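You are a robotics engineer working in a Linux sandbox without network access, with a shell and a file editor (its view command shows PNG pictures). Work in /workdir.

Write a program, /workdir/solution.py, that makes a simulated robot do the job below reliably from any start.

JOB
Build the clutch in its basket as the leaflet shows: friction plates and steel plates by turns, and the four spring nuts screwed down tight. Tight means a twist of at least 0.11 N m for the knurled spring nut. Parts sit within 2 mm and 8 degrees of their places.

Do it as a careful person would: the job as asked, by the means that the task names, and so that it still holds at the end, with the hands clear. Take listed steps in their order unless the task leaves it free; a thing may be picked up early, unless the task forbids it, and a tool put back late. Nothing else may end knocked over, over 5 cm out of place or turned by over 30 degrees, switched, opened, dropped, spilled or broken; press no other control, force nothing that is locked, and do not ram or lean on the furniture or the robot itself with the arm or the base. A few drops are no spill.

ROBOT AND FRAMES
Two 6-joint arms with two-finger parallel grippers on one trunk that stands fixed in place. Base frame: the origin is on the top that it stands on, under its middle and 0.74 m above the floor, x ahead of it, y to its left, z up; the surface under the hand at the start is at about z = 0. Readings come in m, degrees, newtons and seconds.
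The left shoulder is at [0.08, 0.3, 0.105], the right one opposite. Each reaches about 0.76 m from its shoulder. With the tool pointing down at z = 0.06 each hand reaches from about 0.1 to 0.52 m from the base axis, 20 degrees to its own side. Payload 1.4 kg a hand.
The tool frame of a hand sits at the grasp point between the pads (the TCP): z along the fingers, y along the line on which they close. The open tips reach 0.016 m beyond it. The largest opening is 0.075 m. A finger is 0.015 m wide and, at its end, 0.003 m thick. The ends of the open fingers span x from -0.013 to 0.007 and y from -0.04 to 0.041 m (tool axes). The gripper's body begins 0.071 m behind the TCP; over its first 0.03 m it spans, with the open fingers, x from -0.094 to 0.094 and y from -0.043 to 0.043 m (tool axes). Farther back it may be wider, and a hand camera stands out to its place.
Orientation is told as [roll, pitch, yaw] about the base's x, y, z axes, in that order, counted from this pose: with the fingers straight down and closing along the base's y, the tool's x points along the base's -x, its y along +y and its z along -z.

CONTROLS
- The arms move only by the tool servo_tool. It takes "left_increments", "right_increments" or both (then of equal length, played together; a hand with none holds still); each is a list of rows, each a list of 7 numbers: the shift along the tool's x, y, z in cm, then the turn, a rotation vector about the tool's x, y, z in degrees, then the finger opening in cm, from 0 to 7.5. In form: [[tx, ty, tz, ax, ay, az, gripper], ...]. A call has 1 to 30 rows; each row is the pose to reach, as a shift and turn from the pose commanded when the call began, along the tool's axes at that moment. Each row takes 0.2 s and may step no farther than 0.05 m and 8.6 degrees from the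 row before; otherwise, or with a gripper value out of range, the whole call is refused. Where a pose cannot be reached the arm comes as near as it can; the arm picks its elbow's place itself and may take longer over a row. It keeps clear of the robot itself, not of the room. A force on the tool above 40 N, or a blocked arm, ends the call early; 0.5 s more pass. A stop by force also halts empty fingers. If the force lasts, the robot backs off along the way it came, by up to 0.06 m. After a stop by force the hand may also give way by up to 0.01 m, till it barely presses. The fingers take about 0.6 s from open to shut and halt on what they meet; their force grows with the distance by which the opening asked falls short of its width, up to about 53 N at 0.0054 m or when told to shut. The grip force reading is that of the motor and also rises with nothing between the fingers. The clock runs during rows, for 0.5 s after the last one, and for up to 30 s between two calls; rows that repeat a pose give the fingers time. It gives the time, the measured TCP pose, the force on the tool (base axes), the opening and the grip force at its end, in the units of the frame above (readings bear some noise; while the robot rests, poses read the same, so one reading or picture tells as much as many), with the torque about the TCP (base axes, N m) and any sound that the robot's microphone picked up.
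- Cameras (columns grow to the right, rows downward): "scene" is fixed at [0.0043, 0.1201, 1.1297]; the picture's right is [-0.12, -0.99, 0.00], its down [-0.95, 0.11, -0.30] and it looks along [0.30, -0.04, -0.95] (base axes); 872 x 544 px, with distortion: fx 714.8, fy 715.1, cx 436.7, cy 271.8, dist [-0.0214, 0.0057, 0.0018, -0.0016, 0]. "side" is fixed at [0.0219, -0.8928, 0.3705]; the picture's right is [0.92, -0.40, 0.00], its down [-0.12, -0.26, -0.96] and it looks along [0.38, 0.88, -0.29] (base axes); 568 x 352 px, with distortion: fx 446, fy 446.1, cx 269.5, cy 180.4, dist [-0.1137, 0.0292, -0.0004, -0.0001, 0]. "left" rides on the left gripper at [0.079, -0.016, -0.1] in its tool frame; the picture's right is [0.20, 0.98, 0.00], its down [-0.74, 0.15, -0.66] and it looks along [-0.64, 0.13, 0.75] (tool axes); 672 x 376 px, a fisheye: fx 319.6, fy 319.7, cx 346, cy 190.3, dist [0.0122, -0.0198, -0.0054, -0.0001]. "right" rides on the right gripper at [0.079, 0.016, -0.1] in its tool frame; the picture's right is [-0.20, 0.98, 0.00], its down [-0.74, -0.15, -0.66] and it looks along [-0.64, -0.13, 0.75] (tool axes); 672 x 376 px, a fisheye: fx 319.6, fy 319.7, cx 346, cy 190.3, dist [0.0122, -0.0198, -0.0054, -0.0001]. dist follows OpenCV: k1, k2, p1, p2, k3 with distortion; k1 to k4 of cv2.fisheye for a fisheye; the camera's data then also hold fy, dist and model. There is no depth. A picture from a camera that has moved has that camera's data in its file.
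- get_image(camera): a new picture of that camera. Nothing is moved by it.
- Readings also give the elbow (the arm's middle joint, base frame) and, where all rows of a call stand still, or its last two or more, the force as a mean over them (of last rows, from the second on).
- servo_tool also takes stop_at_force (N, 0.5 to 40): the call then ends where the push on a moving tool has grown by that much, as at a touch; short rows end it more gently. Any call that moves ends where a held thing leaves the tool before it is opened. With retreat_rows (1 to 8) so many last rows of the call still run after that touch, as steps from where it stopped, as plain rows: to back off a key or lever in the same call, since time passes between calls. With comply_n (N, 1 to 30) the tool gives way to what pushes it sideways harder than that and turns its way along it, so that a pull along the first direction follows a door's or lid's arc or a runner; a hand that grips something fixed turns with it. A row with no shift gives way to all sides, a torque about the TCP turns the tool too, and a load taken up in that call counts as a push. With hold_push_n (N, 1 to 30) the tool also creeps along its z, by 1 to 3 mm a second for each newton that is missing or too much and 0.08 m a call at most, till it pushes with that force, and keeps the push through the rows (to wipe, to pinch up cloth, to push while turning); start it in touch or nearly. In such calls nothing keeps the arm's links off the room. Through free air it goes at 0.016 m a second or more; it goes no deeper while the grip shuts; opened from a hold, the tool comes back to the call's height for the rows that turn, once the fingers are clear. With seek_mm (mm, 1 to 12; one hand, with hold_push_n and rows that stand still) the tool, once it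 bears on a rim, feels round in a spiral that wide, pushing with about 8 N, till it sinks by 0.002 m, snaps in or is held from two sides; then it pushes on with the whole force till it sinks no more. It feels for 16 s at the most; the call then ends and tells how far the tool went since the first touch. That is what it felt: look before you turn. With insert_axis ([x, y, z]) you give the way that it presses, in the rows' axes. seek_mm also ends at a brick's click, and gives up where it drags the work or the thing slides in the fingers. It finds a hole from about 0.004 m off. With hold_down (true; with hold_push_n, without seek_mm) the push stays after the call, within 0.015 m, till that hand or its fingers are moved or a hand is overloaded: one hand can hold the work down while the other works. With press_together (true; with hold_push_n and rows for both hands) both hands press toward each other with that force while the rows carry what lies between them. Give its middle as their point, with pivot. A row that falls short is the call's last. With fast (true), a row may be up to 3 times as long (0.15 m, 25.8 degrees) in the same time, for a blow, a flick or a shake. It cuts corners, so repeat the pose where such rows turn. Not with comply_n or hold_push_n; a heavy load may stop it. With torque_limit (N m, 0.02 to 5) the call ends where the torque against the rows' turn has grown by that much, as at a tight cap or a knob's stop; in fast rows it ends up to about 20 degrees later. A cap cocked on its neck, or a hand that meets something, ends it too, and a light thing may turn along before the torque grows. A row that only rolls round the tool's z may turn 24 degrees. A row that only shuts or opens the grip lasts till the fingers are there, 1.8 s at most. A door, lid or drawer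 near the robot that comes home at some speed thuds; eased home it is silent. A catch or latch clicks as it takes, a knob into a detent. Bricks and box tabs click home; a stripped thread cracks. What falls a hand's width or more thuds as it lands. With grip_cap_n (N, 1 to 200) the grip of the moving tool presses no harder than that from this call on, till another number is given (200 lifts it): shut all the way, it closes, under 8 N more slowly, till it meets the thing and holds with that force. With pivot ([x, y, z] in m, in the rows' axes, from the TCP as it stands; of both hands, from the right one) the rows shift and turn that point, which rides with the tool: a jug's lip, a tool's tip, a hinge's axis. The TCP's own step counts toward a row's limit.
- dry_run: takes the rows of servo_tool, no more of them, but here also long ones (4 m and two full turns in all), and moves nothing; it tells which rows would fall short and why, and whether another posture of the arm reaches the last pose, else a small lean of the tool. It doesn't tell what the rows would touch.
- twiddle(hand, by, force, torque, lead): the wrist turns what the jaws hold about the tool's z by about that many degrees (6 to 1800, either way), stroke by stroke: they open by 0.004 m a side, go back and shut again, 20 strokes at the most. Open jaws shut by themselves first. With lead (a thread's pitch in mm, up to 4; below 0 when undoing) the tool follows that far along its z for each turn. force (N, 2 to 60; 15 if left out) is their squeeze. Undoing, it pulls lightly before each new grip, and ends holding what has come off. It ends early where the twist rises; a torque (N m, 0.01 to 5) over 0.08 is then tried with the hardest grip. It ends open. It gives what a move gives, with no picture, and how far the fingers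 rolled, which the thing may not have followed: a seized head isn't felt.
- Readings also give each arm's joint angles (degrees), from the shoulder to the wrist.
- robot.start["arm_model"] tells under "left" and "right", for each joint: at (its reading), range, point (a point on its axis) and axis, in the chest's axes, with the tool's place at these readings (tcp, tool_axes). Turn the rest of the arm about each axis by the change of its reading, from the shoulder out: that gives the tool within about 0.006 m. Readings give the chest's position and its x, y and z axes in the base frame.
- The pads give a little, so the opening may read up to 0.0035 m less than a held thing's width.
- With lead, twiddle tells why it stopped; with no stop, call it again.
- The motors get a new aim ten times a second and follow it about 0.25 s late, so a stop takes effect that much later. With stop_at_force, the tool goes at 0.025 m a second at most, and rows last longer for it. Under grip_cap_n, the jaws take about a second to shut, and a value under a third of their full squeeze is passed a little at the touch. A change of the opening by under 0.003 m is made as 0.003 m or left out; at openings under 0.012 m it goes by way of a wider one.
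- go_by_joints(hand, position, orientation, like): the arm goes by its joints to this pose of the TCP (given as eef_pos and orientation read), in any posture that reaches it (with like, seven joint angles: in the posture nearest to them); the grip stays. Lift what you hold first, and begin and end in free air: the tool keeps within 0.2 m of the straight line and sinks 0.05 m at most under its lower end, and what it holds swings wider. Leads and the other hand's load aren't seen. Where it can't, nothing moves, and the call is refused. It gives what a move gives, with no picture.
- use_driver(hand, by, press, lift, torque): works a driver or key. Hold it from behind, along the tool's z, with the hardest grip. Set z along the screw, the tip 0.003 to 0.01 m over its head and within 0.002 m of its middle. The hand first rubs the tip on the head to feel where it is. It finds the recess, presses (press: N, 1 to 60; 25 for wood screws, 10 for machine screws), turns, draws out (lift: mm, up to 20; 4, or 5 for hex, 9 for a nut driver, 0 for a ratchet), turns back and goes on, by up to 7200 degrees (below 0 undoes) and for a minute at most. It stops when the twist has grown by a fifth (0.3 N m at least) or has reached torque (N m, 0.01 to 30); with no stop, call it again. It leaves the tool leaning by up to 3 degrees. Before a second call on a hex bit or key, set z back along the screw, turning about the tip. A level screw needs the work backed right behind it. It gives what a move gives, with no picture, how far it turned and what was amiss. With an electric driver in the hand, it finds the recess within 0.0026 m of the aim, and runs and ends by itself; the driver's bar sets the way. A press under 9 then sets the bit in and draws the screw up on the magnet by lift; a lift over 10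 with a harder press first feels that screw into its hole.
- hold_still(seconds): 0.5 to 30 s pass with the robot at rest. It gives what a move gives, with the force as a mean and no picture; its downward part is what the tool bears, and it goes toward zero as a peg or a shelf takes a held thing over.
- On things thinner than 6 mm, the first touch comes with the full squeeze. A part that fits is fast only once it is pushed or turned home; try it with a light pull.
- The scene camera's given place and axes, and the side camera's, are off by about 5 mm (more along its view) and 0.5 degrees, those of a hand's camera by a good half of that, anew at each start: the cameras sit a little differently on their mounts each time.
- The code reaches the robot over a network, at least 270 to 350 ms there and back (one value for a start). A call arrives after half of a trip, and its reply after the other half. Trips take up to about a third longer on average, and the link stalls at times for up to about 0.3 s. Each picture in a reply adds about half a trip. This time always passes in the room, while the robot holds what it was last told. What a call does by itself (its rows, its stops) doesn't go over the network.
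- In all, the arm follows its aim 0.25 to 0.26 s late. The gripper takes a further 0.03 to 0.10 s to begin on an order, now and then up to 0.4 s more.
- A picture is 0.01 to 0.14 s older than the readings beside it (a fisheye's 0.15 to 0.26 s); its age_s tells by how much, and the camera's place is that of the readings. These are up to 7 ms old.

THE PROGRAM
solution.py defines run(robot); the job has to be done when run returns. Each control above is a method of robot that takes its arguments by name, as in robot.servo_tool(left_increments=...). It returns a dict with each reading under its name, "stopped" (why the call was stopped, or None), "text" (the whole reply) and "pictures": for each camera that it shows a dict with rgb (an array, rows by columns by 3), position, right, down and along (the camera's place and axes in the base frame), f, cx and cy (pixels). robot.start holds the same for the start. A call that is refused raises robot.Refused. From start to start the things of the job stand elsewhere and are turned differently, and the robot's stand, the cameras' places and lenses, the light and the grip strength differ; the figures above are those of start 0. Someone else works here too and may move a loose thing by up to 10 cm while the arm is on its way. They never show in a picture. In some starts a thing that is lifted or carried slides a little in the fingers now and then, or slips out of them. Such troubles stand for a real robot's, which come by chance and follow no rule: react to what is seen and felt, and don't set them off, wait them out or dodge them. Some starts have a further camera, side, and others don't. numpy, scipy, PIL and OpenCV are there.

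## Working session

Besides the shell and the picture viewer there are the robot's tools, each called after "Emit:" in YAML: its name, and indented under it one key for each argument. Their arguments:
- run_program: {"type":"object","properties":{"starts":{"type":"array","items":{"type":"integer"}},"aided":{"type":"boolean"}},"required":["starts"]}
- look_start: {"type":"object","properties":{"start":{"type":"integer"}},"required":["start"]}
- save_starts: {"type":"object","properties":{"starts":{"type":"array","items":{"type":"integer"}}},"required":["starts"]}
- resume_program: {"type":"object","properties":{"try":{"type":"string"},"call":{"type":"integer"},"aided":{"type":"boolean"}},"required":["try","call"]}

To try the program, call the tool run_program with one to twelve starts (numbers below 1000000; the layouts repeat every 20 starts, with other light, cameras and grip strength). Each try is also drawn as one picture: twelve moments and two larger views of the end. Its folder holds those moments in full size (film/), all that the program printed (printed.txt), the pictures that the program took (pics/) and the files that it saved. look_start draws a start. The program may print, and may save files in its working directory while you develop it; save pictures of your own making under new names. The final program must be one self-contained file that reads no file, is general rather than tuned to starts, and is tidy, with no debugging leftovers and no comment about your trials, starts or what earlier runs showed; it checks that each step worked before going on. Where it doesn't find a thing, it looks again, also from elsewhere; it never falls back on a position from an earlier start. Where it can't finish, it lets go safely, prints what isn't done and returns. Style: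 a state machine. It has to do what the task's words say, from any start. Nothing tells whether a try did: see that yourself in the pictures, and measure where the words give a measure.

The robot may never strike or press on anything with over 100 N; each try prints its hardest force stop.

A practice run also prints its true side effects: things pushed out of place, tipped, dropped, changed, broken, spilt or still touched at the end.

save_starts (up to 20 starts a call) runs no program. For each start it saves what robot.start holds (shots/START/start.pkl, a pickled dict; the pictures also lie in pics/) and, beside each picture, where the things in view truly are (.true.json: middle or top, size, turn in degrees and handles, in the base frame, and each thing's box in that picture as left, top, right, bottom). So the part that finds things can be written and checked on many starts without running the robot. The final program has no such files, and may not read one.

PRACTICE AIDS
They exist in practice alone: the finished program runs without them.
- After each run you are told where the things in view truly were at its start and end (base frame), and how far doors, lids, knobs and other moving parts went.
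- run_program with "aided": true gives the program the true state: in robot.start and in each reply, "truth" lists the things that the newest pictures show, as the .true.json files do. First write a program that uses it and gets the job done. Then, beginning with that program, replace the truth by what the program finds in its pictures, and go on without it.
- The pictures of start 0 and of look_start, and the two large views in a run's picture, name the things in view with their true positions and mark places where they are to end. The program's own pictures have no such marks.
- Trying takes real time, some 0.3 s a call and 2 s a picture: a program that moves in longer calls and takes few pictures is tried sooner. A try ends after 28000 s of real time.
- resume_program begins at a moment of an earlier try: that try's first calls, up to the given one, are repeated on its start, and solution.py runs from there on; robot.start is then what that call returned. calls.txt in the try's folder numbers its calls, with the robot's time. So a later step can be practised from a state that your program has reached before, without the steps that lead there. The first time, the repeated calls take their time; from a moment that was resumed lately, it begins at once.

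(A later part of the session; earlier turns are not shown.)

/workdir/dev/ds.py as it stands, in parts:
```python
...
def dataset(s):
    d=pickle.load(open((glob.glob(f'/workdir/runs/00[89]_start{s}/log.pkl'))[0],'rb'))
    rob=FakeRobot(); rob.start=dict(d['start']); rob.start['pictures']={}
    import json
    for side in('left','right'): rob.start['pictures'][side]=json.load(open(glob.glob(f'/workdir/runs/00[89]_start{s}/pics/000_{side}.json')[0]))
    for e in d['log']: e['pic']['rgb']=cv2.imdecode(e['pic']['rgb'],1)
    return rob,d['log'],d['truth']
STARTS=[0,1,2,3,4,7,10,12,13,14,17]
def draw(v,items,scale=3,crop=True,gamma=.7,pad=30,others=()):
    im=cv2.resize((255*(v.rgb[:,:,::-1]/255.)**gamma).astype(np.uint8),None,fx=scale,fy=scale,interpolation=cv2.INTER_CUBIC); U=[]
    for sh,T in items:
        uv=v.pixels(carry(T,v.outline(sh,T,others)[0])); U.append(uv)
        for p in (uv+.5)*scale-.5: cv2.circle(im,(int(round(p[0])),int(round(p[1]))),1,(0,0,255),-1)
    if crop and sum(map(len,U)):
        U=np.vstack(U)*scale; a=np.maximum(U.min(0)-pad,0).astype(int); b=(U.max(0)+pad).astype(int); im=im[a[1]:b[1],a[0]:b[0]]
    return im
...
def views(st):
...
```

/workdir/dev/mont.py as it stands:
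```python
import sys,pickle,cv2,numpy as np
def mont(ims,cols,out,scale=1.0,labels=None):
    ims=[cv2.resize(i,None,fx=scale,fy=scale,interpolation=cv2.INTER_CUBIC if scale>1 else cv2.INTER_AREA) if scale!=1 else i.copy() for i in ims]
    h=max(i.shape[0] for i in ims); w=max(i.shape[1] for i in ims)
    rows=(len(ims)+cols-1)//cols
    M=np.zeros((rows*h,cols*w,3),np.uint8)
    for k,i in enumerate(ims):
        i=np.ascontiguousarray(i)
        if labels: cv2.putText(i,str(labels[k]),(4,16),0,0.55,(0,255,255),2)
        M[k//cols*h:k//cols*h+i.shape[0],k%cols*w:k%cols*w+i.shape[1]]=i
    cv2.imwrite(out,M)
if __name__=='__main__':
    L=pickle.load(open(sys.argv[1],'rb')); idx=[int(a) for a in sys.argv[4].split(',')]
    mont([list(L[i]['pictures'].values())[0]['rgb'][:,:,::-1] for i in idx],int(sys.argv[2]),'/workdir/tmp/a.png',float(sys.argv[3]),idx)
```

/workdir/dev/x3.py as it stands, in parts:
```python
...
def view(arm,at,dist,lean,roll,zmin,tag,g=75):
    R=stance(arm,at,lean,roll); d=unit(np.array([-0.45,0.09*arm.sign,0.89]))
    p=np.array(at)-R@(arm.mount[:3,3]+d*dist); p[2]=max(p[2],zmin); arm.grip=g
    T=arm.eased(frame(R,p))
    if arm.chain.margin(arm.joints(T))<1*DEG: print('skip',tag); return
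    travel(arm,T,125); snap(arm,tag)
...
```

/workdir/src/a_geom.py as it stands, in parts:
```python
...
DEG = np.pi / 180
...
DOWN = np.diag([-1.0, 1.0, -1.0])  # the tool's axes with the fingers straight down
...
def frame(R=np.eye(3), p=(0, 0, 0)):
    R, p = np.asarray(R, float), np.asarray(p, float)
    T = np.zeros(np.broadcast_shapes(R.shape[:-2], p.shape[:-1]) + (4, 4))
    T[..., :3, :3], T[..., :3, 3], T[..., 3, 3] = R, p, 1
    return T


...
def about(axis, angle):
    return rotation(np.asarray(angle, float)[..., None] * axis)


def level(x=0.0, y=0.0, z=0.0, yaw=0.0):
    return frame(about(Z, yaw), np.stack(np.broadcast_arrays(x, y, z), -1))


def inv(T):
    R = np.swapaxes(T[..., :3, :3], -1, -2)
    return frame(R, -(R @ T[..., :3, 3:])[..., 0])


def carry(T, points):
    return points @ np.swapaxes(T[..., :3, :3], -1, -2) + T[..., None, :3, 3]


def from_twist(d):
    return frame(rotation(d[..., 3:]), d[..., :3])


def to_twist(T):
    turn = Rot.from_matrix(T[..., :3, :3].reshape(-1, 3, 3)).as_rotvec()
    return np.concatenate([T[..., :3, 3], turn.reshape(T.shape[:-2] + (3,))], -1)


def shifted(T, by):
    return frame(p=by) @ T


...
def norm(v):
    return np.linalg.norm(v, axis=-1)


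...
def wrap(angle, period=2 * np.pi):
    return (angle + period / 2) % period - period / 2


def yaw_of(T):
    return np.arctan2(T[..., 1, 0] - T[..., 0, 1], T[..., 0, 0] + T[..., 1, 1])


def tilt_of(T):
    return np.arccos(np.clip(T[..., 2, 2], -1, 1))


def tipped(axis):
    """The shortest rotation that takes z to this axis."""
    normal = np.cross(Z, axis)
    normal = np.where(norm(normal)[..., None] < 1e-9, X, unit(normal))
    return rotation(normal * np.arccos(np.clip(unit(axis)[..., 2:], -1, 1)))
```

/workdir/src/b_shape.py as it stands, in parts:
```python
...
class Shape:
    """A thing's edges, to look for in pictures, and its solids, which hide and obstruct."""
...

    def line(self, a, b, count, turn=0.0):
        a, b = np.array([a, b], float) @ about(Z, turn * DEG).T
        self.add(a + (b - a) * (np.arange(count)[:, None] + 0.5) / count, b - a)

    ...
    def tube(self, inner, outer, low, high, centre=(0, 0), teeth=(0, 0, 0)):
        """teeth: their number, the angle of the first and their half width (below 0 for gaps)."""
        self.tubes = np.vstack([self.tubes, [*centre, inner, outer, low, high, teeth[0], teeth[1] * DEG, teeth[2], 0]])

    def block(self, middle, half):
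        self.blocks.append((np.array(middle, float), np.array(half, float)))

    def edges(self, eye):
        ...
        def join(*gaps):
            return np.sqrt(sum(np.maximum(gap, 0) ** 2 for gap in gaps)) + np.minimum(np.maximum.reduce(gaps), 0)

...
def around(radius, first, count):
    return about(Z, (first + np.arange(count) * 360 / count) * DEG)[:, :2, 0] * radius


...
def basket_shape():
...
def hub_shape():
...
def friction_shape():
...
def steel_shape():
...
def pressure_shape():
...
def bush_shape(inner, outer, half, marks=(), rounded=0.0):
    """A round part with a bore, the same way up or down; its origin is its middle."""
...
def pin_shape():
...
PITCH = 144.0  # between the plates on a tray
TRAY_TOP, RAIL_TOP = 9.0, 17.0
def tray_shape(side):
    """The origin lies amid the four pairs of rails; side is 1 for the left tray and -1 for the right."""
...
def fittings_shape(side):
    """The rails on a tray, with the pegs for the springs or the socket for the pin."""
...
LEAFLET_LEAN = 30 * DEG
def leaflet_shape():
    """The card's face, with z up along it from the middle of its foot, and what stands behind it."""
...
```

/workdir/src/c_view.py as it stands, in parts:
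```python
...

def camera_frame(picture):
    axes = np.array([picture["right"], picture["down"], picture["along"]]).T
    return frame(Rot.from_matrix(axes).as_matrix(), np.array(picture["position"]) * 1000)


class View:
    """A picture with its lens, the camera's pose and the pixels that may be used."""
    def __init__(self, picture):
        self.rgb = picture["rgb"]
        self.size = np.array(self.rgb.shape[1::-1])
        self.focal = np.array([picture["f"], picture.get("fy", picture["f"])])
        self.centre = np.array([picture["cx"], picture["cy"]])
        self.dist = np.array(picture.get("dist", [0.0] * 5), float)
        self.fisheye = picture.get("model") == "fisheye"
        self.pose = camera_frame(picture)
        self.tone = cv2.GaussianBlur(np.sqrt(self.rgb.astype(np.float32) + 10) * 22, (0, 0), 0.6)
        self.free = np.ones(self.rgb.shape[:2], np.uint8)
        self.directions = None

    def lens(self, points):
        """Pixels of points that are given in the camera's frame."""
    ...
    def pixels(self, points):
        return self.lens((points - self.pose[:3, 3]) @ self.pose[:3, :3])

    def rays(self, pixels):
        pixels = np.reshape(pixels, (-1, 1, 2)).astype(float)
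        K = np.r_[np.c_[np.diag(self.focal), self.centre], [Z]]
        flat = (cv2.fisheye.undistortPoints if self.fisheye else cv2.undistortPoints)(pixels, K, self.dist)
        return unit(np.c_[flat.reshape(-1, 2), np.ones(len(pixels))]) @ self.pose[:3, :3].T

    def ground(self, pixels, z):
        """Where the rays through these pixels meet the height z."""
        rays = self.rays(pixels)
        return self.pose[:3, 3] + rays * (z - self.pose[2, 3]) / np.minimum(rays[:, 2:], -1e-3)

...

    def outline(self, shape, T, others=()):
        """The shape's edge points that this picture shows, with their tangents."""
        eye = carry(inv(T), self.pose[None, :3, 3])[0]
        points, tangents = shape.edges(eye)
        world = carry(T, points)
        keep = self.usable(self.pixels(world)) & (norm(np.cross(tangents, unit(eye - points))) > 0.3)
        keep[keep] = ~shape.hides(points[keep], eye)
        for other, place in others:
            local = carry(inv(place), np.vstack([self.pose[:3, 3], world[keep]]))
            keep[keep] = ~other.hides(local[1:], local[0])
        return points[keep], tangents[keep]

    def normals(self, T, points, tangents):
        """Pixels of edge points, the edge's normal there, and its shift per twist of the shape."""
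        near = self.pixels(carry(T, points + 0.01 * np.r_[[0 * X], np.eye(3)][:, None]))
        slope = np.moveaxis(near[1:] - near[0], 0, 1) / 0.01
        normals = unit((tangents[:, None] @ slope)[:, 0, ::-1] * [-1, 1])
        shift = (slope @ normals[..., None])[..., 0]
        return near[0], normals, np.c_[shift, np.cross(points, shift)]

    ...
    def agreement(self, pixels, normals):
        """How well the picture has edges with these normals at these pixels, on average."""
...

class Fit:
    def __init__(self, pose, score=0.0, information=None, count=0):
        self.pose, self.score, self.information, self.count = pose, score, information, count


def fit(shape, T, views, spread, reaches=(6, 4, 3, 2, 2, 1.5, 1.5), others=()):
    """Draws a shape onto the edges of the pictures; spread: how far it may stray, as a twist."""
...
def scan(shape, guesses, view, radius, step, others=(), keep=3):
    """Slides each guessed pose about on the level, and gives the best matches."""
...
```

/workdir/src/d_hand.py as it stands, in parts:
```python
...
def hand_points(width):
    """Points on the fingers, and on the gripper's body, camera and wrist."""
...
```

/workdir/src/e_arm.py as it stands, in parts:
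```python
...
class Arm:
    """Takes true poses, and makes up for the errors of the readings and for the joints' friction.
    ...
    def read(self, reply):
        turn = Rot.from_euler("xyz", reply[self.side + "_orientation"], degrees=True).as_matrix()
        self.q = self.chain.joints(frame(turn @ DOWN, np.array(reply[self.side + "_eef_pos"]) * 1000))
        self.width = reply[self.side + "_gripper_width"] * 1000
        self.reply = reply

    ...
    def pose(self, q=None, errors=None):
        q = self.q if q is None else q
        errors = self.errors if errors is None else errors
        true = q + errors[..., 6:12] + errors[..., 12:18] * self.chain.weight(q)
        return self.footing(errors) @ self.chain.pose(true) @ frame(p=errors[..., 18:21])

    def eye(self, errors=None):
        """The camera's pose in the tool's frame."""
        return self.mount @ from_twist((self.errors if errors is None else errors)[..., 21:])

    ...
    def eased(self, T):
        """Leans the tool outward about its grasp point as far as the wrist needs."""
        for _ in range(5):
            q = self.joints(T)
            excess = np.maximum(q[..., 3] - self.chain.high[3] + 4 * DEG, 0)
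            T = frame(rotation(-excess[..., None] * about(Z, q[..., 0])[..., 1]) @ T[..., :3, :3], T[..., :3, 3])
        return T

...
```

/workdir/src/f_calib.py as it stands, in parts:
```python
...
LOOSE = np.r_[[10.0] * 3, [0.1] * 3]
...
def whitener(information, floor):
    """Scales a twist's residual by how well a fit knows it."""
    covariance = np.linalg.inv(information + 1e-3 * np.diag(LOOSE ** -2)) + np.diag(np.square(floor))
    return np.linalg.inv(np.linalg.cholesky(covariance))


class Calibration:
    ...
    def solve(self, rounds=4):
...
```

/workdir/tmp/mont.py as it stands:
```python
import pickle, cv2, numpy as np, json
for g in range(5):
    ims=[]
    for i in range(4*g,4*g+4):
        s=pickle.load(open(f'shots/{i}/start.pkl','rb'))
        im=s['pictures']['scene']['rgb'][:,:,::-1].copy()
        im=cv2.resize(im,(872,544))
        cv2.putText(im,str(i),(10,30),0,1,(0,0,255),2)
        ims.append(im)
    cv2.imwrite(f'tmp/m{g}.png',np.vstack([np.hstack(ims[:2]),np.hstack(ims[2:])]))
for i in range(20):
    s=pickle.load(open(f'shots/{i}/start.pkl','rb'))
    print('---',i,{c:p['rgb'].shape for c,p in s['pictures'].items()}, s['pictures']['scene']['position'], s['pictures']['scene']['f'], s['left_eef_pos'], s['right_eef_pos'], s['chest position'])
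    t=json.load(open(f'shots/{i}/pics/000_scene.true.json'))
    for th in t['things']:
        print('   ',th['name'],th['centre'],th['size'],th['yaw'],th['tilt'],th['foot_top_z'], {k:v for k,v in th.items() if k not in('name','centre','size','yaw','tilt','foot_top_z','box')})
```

```bash
cd /workdir; python3 - <<'E'
p='src/c_view.py'; t=open(p).read()
t=t.replace('''        self.directions = None

    def lens''','''        self.directions = self.colours = None

    def lens''')
t=t.replace('''    def outline(self, shape''','''    def colour(self, name):
        """How much each pixel looks like this colour, 0 to 1; hues count from that of the wood."""
        def ramp(value, low, high):
            return np.clip((value - low) / (high - low), 0, 1)

        if self.colours is None:
            logs = np.log(cv2.GaussianBlur(self.rgb.astype(np.float32), (0, 0), 0.7) + 6)
            hue = logs[..., :2] - logs[..., 1:]
            wood = (self.free > 0) & (norm(hue - WOOD) < 0.2)
            hue -= np.median(hue[wood], 0) if wood.sum() > 5000 else np.float32(WOOD)
            wood = (norm(hue) < 0.11).astype(np.float32)[..., None]
            hue -= cv2.blur(hue * wood, (61, 61)) / (cv2.blur(wood, (61, 61))[..., None] + 0.05)
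            red, yellow = hue[..., 0], hue[..., 1]
            self.colours = {"grey": ramp(-red - yellow, 0.1, 0.3), "blue": ramp(-red - yellow, 0.6, 0.9),
                            "brass": ramp(yellow - red / 2, 0.12, 0.34) * ramp(red, 0.35, 0.25),
                            "brown": ramp(red - yellow / 3, 0.05, 0.15) * ramp(red, 0.6, 0.4),
                            "red": ramp(red, 0.4, 0.7) * ramp(yellow, 0.25, 0.1)}
        return self.colours[name] * self.free

    def outline(self, shape''')
t=t.replace('''def camera_frame''','''WOOD = np.array([0.17, 0.32])  # its usual log ratios of red to green and of green to blue


def camera_frame''',1)
t=t.replace("    def line","    def line")
open(p,'w').write(t)
E
cat > src/g_world.py <<'E'
from f_calib import *


# ---------------------------------------------------------------- the things on the bench

class Kind:
    """period: the turn that leaves it the same, 0 if round; rest: its origin's height when it stands."""

    def __init__(self, name, shape, colour=None, count=1, period=360, rest=0.0):
        self.name, self.shape, self.colour, self.count = name, shape, colour, count
        self.period, self.rest = period * DEG, rest
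        hull = [np.c_[around(t[3], 0, 12) + t[:2], np.full(12, z)] for t in shape.tubes for z in t[4:6]]
        signs = np.stack(np.meshgrid(*[(-1, 1)] * 3), -1).reshape(-1, 3)
        self.hull = np.vstack(hull + [middle + half * signs for middle, half in shape.blocks])
        self.size = norm(self.hull).max()
        self.radius = norm(self.hull[:, :2]).max()


BASKET = Kind("basket", basket_shape(), "grey", period=180)
HUB = Kind("hub", hub_shape(), "grey", period=90)
FRICTION = Kind("friction plate", friction_shape(), "brown", 4, 60)
STEEL = Kind("steel plate", steel_shape(), "grey", 3, 30)
PRESSURE = Kind("pressure plate", pressure_shape(), "red", period=90)
SPACER = Kind("spacer", bush_shape(9.6, 16, 4), "brass", 1, 0, 4)
BEARING = Kind("bearing", bush_shape(3.85, 12.9, 6, (6.4, 10.3)), "grey", 1, 0, 6)
PIN = Kind("pin", pin_shape(), "grey", 1, 0, 13)
SPRING = Kind("spring", bush_shape(5.85, 8, 11.25, rounded=1.2), "blue", 4, 0, 11.1)
NUT = Kind("nut", bush_shape(3.15, 10.05, 6), "brass", 4, 0, 6)
LEAFLET = Kind("leaflet", leaflet_shape())
TRAYS = {side: Kind("tray", tray_shape(side)) for side in (1, -1)}
FITTINGS = {side: Kind("fittings", fittings_shape(side)) for side in (1, -1)}
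LARGE, SMALL = (HUB, PRESSURE, FRICTION, STEEL), (SPRING, SPACER, NUT, BEARING, PIN)


class Thing:
    """close: a hand's camera has measured it; seen: where the scene camera last had it."""

    def __init__(self, kind, pose):
        self.kind, self.pose = kind, pose
        self.close, self.seen = False, pose[:3, 3]

    @property
    def at(self):
        return self.pose[:3, 3]

    def distance(self, points):
        return self.kind.shape.distance((points - self.at) @ self.pose[:3, :3])


def stands(arms):
    """The arms' feet and the camera's pole."""
    s = Shape()
    for arm in arms:
        s.tube(0, 48, 0, 130, arm.chain.base[:2])
        s.block((*arm.chain.base[:2], 0), (38, 103, 6))
    s.tube(0, 54, 0, 20)
    s.tube(0, 36, 0, 700)
    return Thing(Kind("stand", s), level())


def hiders(things):
    return [(thing.kind.shape, thing.pose) for thing in things]
E
cat > src/h_scene.py <<'E'
from g_world import *


# ---------------------------------------------------------------- searching the scene camera's picture

CELL = 2.0
FIELD = np.stack(np.meshgrid(np.arange(0, 780, CELL), np.arange(-640, 640, CELL), 15, indexing="ij"), -1)[:, :, 0]
BANDS = {  # colour, inner and outer radius, weight
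    BASKET: [("grey", 0, 74, 0.7), ("blue", 66, 100, 2.0), ("grey", 110, 122, -0.5)],
    HUB: [("grey", 0, 51, 1.0), ("grey", 58, 68, -0.7)],
    PRESSURE: [("red", 0, 51, 1.0), ("red", 58, 66, -0.7)],
    FRICTION: [("brown", 43, 53, 1.0), ("brown", 30, 39, -0.7), ("brown", 57, 64, -0.7)],
    STEEL: [("grey", 43, 52, 1.0), ("grey", 0, 34, -0.8), ("grey", 57, 63, -0.5)]}
FLAT = np.array([8, 8, 0.5, 0.005, 0.005, 0.1])  # how far a level thing may stray in a fit


class Scene:
    """A picture of the whole bench; what has been found in it is struck out."""

    def __init__(self, picture, correction, arms):
        self.view = View(picture)
        self.view.pose = self.view.pose @ correction
        self.grid = self.view.pixels(FIELD).astype(np.float32)
        self.open = np.zeros(self.view.free.shape, np.uint8)
        cv2.fillPoly(self.open, [self.grid[[15, 15, -15, -15], [0, -1, -1, 0]].astype(np.int32)], 1)
        ball = np.array([[x, y, z] for x in (-1, 1) for y in (-1, 1) for z in (-1, 1)])
        for arm in arms:
            tool, joints, _ = arm.chain.pose(arm.q, axes=True)
            self.strike(joints[0] + ball * [40, 105, 0] - joints[0, 2] * Z)
            links = [joints[0] * [1, 1, 0], *joints[1:5]]
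            for a, b in zip(links, links[1:]):
                self.strike(np.vstack([a + ball * [42, 42, 25], b + ball * [42, 42, 25]]))
            self.strike(carry(tool, np.vstack(hand_points(arm.width))))
        self.strike(np.vstack([np.c_[around(58, 0, 12), np.full(12, z)] for z in (0, 25)]))

    def strike(self, points, grow=1):
        hull = cv2.convexHull(self.view.pixels(points).round().astype(np.int32))
        cv2.fillConvexPoly(self.open, hull, 0)
        cv2.polylines(self.open, [hull], True, 0, grow)

    def strike_thing(self, thing):
        if thing.kind in (FRICTION, STEEL):
            rim = self.view.pixels(carry(thing.pose, np.c_[around(48, 0, 36), np.ones(36)]))
            cv2.polylines(self.open, [rim.round().astype(np.int32)], True, 0, 15)
            for tab in around(57, 0, 6) if thing.kind is FRICTION else []:
                self.strike(carry(thing.pose, np.c_[tab + around(8, 0, 8), np.ones(8)]))
        else:
            self.strike(carry(thing.pose, thing.kind.hull[:8] if thing.kind is LEAFLET else thing.kind.hull), 3)

    def plan(self, colour, struck=True):
        """A colour's map, seen from straight above."""
        return cv2.remap(self.view.colour(colour) * (self.open if struck else 1), self.grid, None, cv2.INTER_LINEAR)

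    def match(self, kind, guesses, radius, spread=FLAT, others=()):
        fits = [fit(kind.shape, T, [self.view], spread, (3, 2, 2, 1.5, 1.5), others)
                for T in scan(kind.shape, guesses, self.view, radius, 2, others)]
        return max(fits, key=lambda found: found.score, default=Fit(guesses[0]))

    def leaflet(self):
        grey, best = self.plan("grey", False), (-np.inf,)
        ahead, aside = np.moveaxis(np.mgrid[-30:31, -125:126] * CELL, 0, 0)
        for yaw in np.arange(-20, 21, 4) * DEG:
            x, y = ahead * np.cos(yaw) + aside * np.sin(yaw), aside * np.cos(yaw) - ahead * np.sin(yaw)
            depth = np.minimum(x, 208 + 0.15 * x - np.abs(y))
            bands = [(low < depth) & (depth < low + 12) for low in (0, -12)]
            scores = cv2.filter2D(grey, -1, bands[0] / bands[0].sum() - bands[1] / bands[1].sum())
            best = max(best, (scores.max(), yaw, scores.argmax()))
        foot = self.view.ground(self.grid.reshape(-1, 2)[best[2]], 0)[0]
        guesses = [level(*foot, best[1] + turn * DEG) @ frame(about(Y, LEAFLET_LEAN)) for turn in (-2, 0, 2)]
        return Thing(LEAFLET, self.match(LEAFLET, guesses, 8, [5, 8, 3, 0.01, 0.08, 0.03]).pose) if best[0] > 0.4 else None

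    def large(self, kind, count):
        """The best matches for a large part, by colour first and then by its edges."""
        radii, scores = norm(np.moveaxis(np.mgrid[-62:63, -62:63], 0, -1)) * CELL, 0
        for colour, inner, outer, weight in BANDS[kind]:
            band = (inner <= radii) & (radii < outer)
            scores = scores + cv2.filter2D(self.plan(colour), -1, band * weight / band.sum())
        found = []
        while len(found) < count and scores.max() > 0.45:
            index = np.unravel_index(scores.argmax(), scores.shape)
            scores[norm(FIELD - FIELD[index]) < 30] = 0
            base = RAIL_TOP * (kind not in (BASKET, HUB))
            x, y, _ = self.view.ground(self.grid[index], base + kind.hull[:, 2].max() / 5)[0]
            guesses = level(x, y, base, np.arange(0, kind.period, 6 * DEG))
            best = self.match(kind, guesses, 8, LOOSE * [1, 1, 0.1, 1, 1, 1] if kind is PRESSURE else FLAT)
            found.append(Thing(kind, best.pose))
            found[-1].score = (round(float(best.score), 2), best.count)
            self.strike_thing(found[-1])
        return found

    def tray(self, side, plates):
        """A tray's pose, from the square that its plates lie on and then from its own edges."""
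        cells = np.c_[around(PITCH / 2 ** 0.5, 45, 4), np.zeros(4)]
        spots = np.array([plate.at * [1, 1, 0] for plate in plates])
        poses = np.array([level(*spot, yaw) @ level(*-cell)
                          for spot in spots for cell in cells for yaw in np.arange(-30, 30) * DEG])
        misses = spots[:, None] - carry(poses, cells)[:, None]
        best = np.minimum(norm(misses).min(2), 15).__pow__(2).sum(1).argmin()
        return shifted(poses[best], misses[best][norm(misses[best]) < 15].mean(0))

    def small(self, kind, count):
        """Blobs of a small part's colour, the likeliest in size first."""
        share = self.view.colour(kind.colour) * self.open
        if kind.colour == "grey":
            share = share * (cv2.dilate(self.view.colour("blue") * self.open, np.ones((5, 5))) < 0.8)
        ranked = []
        for contour in cv2.findContours((share > 0.5).astype(np.uint8), cv2.RETR_EXTERNAL, cv2.CHAIN_APPROX_NONE)[0]:
            rim = self.view.ground(contour[:, 0], TRAY_TOP + 5)
            middle, sides, _ = cv2.minAreaRect(rim[:, :2].astype(np.float32))
            miss = abs(min(sides) + 1 - 2 * kind.radius) + max(0, max(sides) - 2 * kind.size)
            if miss < 7 and len(contour) >= 8:
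                ranked.append((miss + max(0, abs(middle[1]) - 450) / 10, middle, rim))
        found = []
        for miss, middle, rim in sorted(ranked, key=lambda item: item[0])[:count]:
            self.strike(rim, 3)
            found.append(Thing(kind, level(*middle, TRAY_TOP + 5)))
            found[-1].score = round(float(miss), 1)
        return found
E
cat > tmp/t.py <<'E'
import sys; sys.path.insert(0,'/workdir/dev')
from ds import *
from h_scene import *
NAMES={'clutch basket':BASKET,'clutch hub':HUB,'friction plate':FRICTION,'steel plate':STEEL,'red pressure plate':PRESSURE,'hub spacer':SPACER,'lifter bearing':BEARING,'lifter pin':PIN,'clutch spring':SPRING}
ims=[]
for st in STARTS:
    rob,L,truth=dataset(st); A=[Arm(rob,s) for s in('left','right')]
    for a in A:
        at=np.array([20,a.sign*540,170.]); a.q=a.joints(a.eased(frame(about(Z,np.arctan2(*(at-a.chain.base)[1::-1]))@about(Y,-10*DEG)@DOWN,at)))
    t0=time.time(); S=Scene(L[0]['pic'],np.eye(4),A); lf=S.leaflet(); S.strike_thing(lf); T=S.large(BASKET,1)
    for k in LARGE: T+=S.large(k,k.count)
    tr={s:S.tray(s,[t for t in T if t.kind is k]) for s,k in((1,FRICTION),(-1,STEEL))}
    for k in SMALL: T+=S.small(k,k.count)
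    out=[]
    for k in (BASKET,*LARGE,*SMALL):
        F=[t for t in T if t.kind is k]; R=[t for t in truth if NAMES[t['name']] is k]
        e=[min([(norm(f.at[:2]-np.array(r['centre'][:2])*1000),abs(wrap(yaw_of(f.pose)-r['yaw']*DEG,k.period or .001))/DEG) for f in F],default=(99,0)) for r in R]
        out.append('%s%s %s %s'%(k.name[:4],'' if len(F)==k.count else '!!%d'%len(F),'%.0f/%.0f'%tuple(np.max(e,0)) if e else '',min(f.score for f in F)[0] if k.period else max([f.score for f in F],default='')))
    print(st,'%.1fs'%(time.time()-t0),'lean %.0f'%(tilt_of(lf.pose)/DEG),' | '.join(out))
    if st in(3,7,17,12):
        im=draw(S.view,[(t.kind.shape,t.pose) for t in T+[lf]]+[(K[s].shape,tr[s]) for s in tr for K in(TRAYS,FITTINGS)],1.25,False); im[cv2.resize(S.open,im.shape[1::-1])==0,1]+=40; ims.append(im[100:650,80:1010])
mont(ims,2,'/workdir/tmp/a.png')
E
python3 tmp/t.py
```

```text
0 1.2s lean 30 bask 10/0 0.69 | hub 11/0 0.66 | pres 13/1 0.51 | fric 13/0 0.76 | stee 11/0 0.81 | spri 11/0 0.8 | spac 15/0 0.2 | nut  0.9 | bear 12/0 2.6 | pin 9/0 0.1
1 1.1s lean 29 bask 7/0 0.61 | hub 6/0 0.53 | pres 10/0 0.63 | fric 6/0 0.62 | stee 10/0 0.67 | spri 8/0 1.4 | spac 8/0 0.8 | nut  1.5 | bear 7/0 0.3 | pin 7/0 0.3
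2 1.1s lean 30 bask 5/1 0.72 | hub 3/1 0.6 | pres 9/0 0.51 | fric 9/1 0.78 | stee 7/0 0.76 | spri 9/0 3.2 | spac 4/0 1.0 | nut  1.7 | bear 3/0 1.5 | pin 6/0 0.9
3 1.0s lean 30 bask 8/0 0.59 | hub 9/1 0.58 | pres 12/1 0.72 | fric 7/0 0.65 | stee 11/0 0.72 | spri 9/0 2.1 | spac 3/0 4.3 | nut  2.5 | bear 8/0 2.6 | pin 9/0 2.2
4 1.1s lean 30 bask 11/0 0.7 | hub 11/0 0.64 | pres 12/0 0.64 | fric 11/0 0.8 | stee 13/1 0.7 | spri 11/0 2.0 | spac 10/0 0.1 | nut  1.5 | bear 16/0 3.3 | pin 11/0 1.5
7 1.1s lean 29 bask 13/0 0.71 | hub 14/1 0.58 | pres 14/0 0.68 | fric 15/0 0.75 | stee 14/1 0.66 | spri 15/0 3.9 | spac 14/0 0.5 | nut  1.0 | bear 17/0 0.2 | pin 17/0 1.7
10 1.0s lean 29 bask 5/0 0.64 | hub 4/1 0.57 | pres 6/9 0.48 | fric 5/0 0.77 | stee 5/0 0.68 | spri 4/0 3.2 | spac 8/0 0.5 | nut  1.4 | bear 5/0 0.4 | pin 10/0 3.0
12 1.0s lean 30 bask 5/0 0.69 | hub 6/1 0.62 | pres 10/3 0.54 | fric 8/1 0.69 | stee 4/1 0.78 | spri 7/0 4.5 | spac 8/0 2.1 | nut  2.3 | bear 5/0 1.5 | pin 1/0 2.2
13 1.0s lean 31 bask 11/1 0.56 | hub 11/0 0.58 | pres 7/0 0.69 | fric 17/0 0.59 | stee 10/0 0.68 | spri 14/0 3.5 | spac 12/0 1.9 | nut  4.5 | bear 13/0 2.6 | pin 9/0 1.9
14 1.0s lean 29 bask 3/0 0.72 | hub 4/0 0.65 | pres 4/0 0.71 | fric 2/0 0.78 | stee 6/0 0.74 | spri 6/0 2.9 | spac 1/0 2.2 | nut  2.2 | bear 8/0 2.7 | pin 6/0 2.0
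17 1.0s lean 30 bask 2/0 0.57 | hub 3/1 0.53 | pres 2/0 0.73 | fric 7/1 0.55 | stee 2/0 0.61 | spri 5/0 3.7 | spac 3/0 4.9 | nut  0.7 | bear 2/0 1.5 | pin 2/0 1.9
```

View /workdir/tmp/a.png

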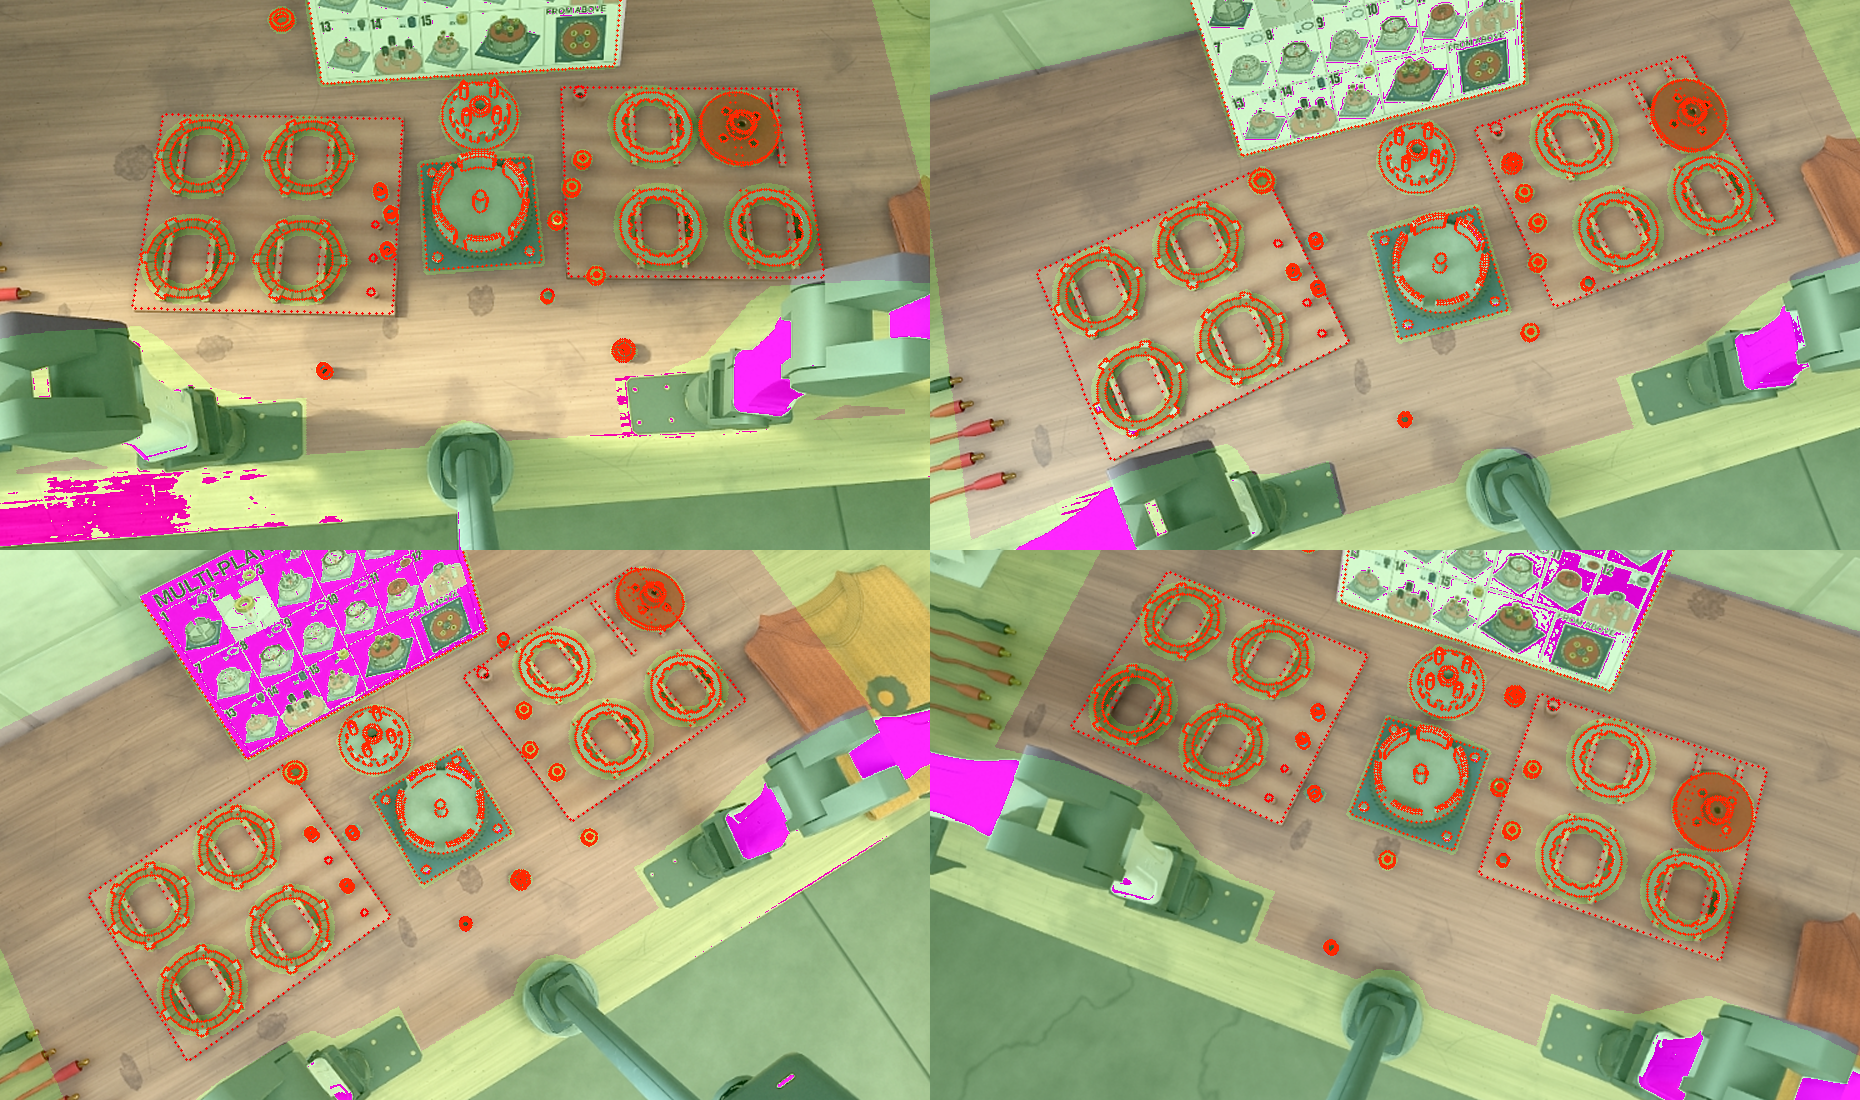

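```bash
cd /workdir; cat > src/i_close.py <<'E'
from h_scene import *


# ---------------------------------------------------------------- measuring with a hand's camera

GOOD = 0.4  # the score of a fit that can be trusted
FLIP = frame(about(X, np.pi))
SPIRAL = np.arange(90) + 0.5
AXES = about(Z, SPIRAL * 2.39996)[..., 0] * np.sqrt(1 - (1 - SPIRAL / 45) ** 2)[:, None] + Z * (1 - SPIRAL / 45)[:, None]


def in_sight(thing, view, share=0.4):
    return (norm(thing.at - view.pose[:3, 3]) < 290
            and len(view.outline(thing.kind.shape, thing.pose)[0]) > share * len(thing.kind.shape.points))


def measure_large(kind, guess, view, radius, rises=(0,), turns=(0,), tilts=(0,), others=(), spread=LOOSE):
    """The best fit of a large part near a guessed pose."""
    leans = [frame(about(axis, tilt * DEG)) for tilt in tilts for axis in np.c_[around(1, 0, 6), np.zeros(6)][:6 if tilt else 1]]
    guesses = [shifted(guess, Z * rise) @ lean @ level(yaw=turn * DEG) for rise in rises for turn in turns for lean in leans]
    fits = [fit(kind.shape, T, [view], spread, others=others) for T in scan(kind.shape, guesses, view, radius, 1.5, others)]
    best = max(fits, key=lambda found: found.score, default=Fit(guess))
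    return fit(kind.shape, best.pose, [view], spread, (3, 2, 1.5), others)


def find_blob(kind, near, view, things, reach):
    """The outline of the patch of a small part's colour that lies nearest to a point."""
    mask = (view.colour(kind.colour) > 0.5).astype(np.uint8)
    if kind.colour == "grey":
        mask[cv2.dilate(view.colour("blue"), np.ones((7, 7))) > 0.8] = 0
    rows, columns = np.nonzero(mask)
    centre, scale = view.pixels(near), view.focal[0] / norm(near - view.pose[:3, 3])
    close = np.hypot(columns - centre[0], rows - centre[1]) < (reach + 2 * kind.size) * scale
    mask[rows[~close], columns[~close]] = 0
    if close.any() and kind.colour != "brass":
        pixels = np.c_[columns[close], rows[close]]
        heights = np.arange(TRAY_TOP + 12, -1, -3) if kind.colour == "blue" else np.arange(70, -1, -2)
        points = np.array([view.ground(pixels, z) for z in heights])
        for thing in things:
            if kind.colour == "grey" and thing.kind in (BASKET, LEAFLET, *LARGE) and norm(thing.at - near) < thing.kind.size + 70:
                column, row = pixels[(thing.distance(points) < 1.5).any(0)].T
                mask[row, column] = 0
    mask = cv2.morphologyEx(mask, cv2.MORPH_CLOSE, np.ones((3, 3)))
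    mask = cv2.morphologyEx(mask, cv2.MORPH_OPEN, np.ones((3, 3)))
    best = (reach, None)
    for contour in cv2.findContours(mask, cv2.RETR_EXTERNAL, cv2.CHAIN_APPROX_NONE)[0]:
        hull = cv2.convexHull(contour)
        size = np.sqrt(cv2.contourArea(hull) / np.pi) / scale / kind.radius
        if 0.6 < size < 1.9:
            best = min(best, (norm(centroid(hull) - centre) / scale, hull), key=lambda item: item[0])
    return best[1]


def centroid(hull):
    moments = cv2.moments(hull.astype(np.float32))
    return np.array([moments["m10"], moments["m01"]]) / (moments["m00"] + 1e-9)


def overlap(kind, T, view, blob):
    """How well a pose's silhouette covers a blob; bright steel mirrors the wood, so its blob is smaller."""
    hull = cv2.convexHull(view.pixels(carry(T, kind.hull)).astype(np.float32))
    common = cv2.intersectConvexConvex(hull, blob.astype(np.float32))[0]
    spare = (cv2.contourArea(hull) - common) * (0.25 if kind.colour == "grey" else 1)
    return common / (cv2.contourArea(blob) + spare)


def fuse(fits, floor):
    """The mean of several fits of a round part, each weighed by what it knows."""
    first, normal, pull = fits[0].pose, 0, 0
    for found in fits:
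        turn = np.kron(np.eye(2), first[:3, :3].T @ found.pose[:3, :3])
        scale = whitener(found.information, floor) @ turn.T
        relative = inv(first) @ found.pose
        normal = normal + scale.T @ scale
        pull = pull + scale.T @ scale @ to_twist(frame(tipped(relative[:3, 2]), relative[:3, 3]))
    return first @ from_twist(np.linalg.solve(normal, pull))


def measure_small(kind, near, views, things, reach=22):
    """A small part's pose, however it lies, from pictures taken from different sides."""
    others = hiders(thing for thing in things if thing.kind in (BASKET, *LARGE) and norm(thing.at - near) < 150)
    blobs = [(view, find_blob(kind, near, view, things, reach)) for view in views]
    blobs = [(view, blob) for view, blob in blobs if blob is not None]
    if len(blobs) < 2:
        return Fit(level(*near))
    normal, pull = np.eye(3) / 100, near / 100
    for view, blob in blobs:
        across = np.eye(3) - np.outer(*[view.rays(centroid(blob))[0]] * 2)
        normal, pull = normal + across, pull + across @ view.pose[:3, 3]
    middle = np.linalg.solve(normal, pull)
    axes = np.vstack([Z, np.c_[around(1, 0, 24), np.zeros(24)][:24 if kind is PIN else 12], AXES[:90 if kind is PIN else 45]])
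    rated = []
    for axis in axes:
        T = frame(tipped(axis), middle)
        poses = [(scan(kind.shape, [T], view, 4, 1, others) or [T])[0] for view, _ in blobs]
        rated.append((sum(overlap(kind, pose, view, blob) + view.likeness(kind.shape, pose, others)
                          for pose, (view, blob) in zip(poses, blobs)), poses))
    best = Fit(level(*near))
    for _, poses in rated[:1] + sorted(rated[1:], key=lambda item: -item[0])[:5]:
        for lean in (0.15, 0.02):
            fits = [fit(kind.shape, pose, [view], [3, 3, 3, lean, lean, 0.01], (3, 2, 2, 1.5), others)
                    for pose, (view, _) in zip(poses, blobs)]
            if any(found.information is None for found in fits):
                break
            T = fuse(fits, [0.7] * 3 + [0.03] * 3)
            poses = [frame(T[:3, :3], found.pose[:3, 3]) for found in fits]
        else:
            score = np.mean([found.score * overlap(kind, found.pose, view, blob) ** 0.7 for found, (view, blob) in zip(fits, blobs)])
            best = max(best, Fit(T, score + 0.03 * (tilt_of(T) < 8 * DEG)), key=lambda found: found.score)
    return best
E
python3 - <<'E'
p='/workdir/src/c_view.py'; t=open(p).read()
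t=t.replace('''

class Fit:''','''
    def likeness(self, shape, T, others=()):
        """How well the picture's edges agree with a shape at this pose."""
        points, tangents = self.outline(shape, T, others)
        return self.agreement(*self.normals(T, points, tangents)[:2]) if len(points) >= 8 else 0.0


class Fit:''')
open(p,'w').write(t)
E
cat > dev/tsmall.py <<'E'
from ds import *
from i_close import *
NAMES={'clutch basket':BASKET,'clutch hub':HUB,'friction plate':FRICTION,'steel plate':STEEL,'red pressure plate':PRESSURE,'hub spacer':SPACER,'lifter bearing':BEARING,'lifter pin':PIN,'clutch spring':SPRING}
if __name__=='__main__':
  ims=[]; lab=[]
  for st in STARTS:
    V,truth,L=views(st); things=[]; out=[]; t0=time.time()
    for t in truth:
        k=NAMES[t['name']]
        if k.period: things.append(Thing(k,level(*t['at'][:2],0 if k in(BASKET,HUB) else 15 if k is PRESSURE else 17,t['yaw']*DEG)))
    for t in truth:
        k=NAMES[t['name']]
        if k.period: continue
        W=[v for v in V if v.tag==t['name'] and norm(v.pixels(t['at'])-v.centre)<110 and norm(v.pose[:3,3]-t['at'])<250]
        W=sorted(W,key=lambda v:norm(v.pixels(t['at'])-v.centre-[0,-65]))[:2]
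        if len(W)<2: continue
        f=measure_small(k,np.r_[t['at'][:2]+[2,-2],14],W,things); d=f.pose[:3,3]-t['at']; tl=tilt_of(f.pose)/DEG
        if k is not PIN: tl=min(tl,180-tl)
        tt=min(t['tilt'],180-t['tilt']) if k is not PIN else t['tilt']; bad=abs(tl-tt)>9 or norm(d)>4 or f.score<.3
        out.append('%s%s %.2f %.1f/%.0f %.0f/%.0f'%('!' if bad else '',k.name[:3],f.score,norm(d[:2]),d[2],tl,tt))
        if bad:
            for v in W: ims.append(cv2.resize(draw(v,[(k.shape,f.pose)],3,pad=50),(180,180))); lab.append('%d %s'%(st,k.name[:3]))
    print(st,'%.0fs'%(time.time()-t0),' | '.join(out))
  mont(ims,10,'/workdir/tmp/a.png',labels=lab)
E
cd dev; python3 tsmall.py
```

```text
0 1s spr 0.63 0.8/1 1/0 | spr 0.60 0.2/-0 5/0
1 2s bea 0.50 0.6/1 1/0 | pin 0.61 0.7/-2 1/0 | spr 0.71 0.9/0 0/0
2 1s spa 0.69 2.1/1 1/0 | spr 0.58 1.6/-1 2/0
3 1s bea 0.70 1.6/-2 1/0 | !spr 0.00 2.8/-6 0/0
4 1s pin 0.70 2.8/-0 3/0 | !spr 0.00 2.8/3 0/0 | spr 0.73 1.9/1 1/0
7 2s spa 0.57 1.8/-0 1/0 | pin 0.74 0.7/-1 1/0 | !spr 0.00 2.8/3 0/0 | spr 0.61 1.0/0 1/0
10 3s !bea 0.40 2.8/4 3/0 | pin 0.73 1.2/1 1/0 | !spr 0.54 2.0/2 63/90 | spr 0.61 1.5/-2 2/0 | spr 0.60 0.5/-1 2/0
12 1s !pin 0.00 2.8/1 0/0 | spr 0.69 1.1/-2 1/0
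13 1s bea 0.59 0.8/3 33/34 | spr 0.72 1.6/-0 0/0
14 1s spr 0.68 1.5/-0 0/0 | spr 0.61 0.5/1 1/0
17 0s spr 0.68 0.5/-1 0/0
```

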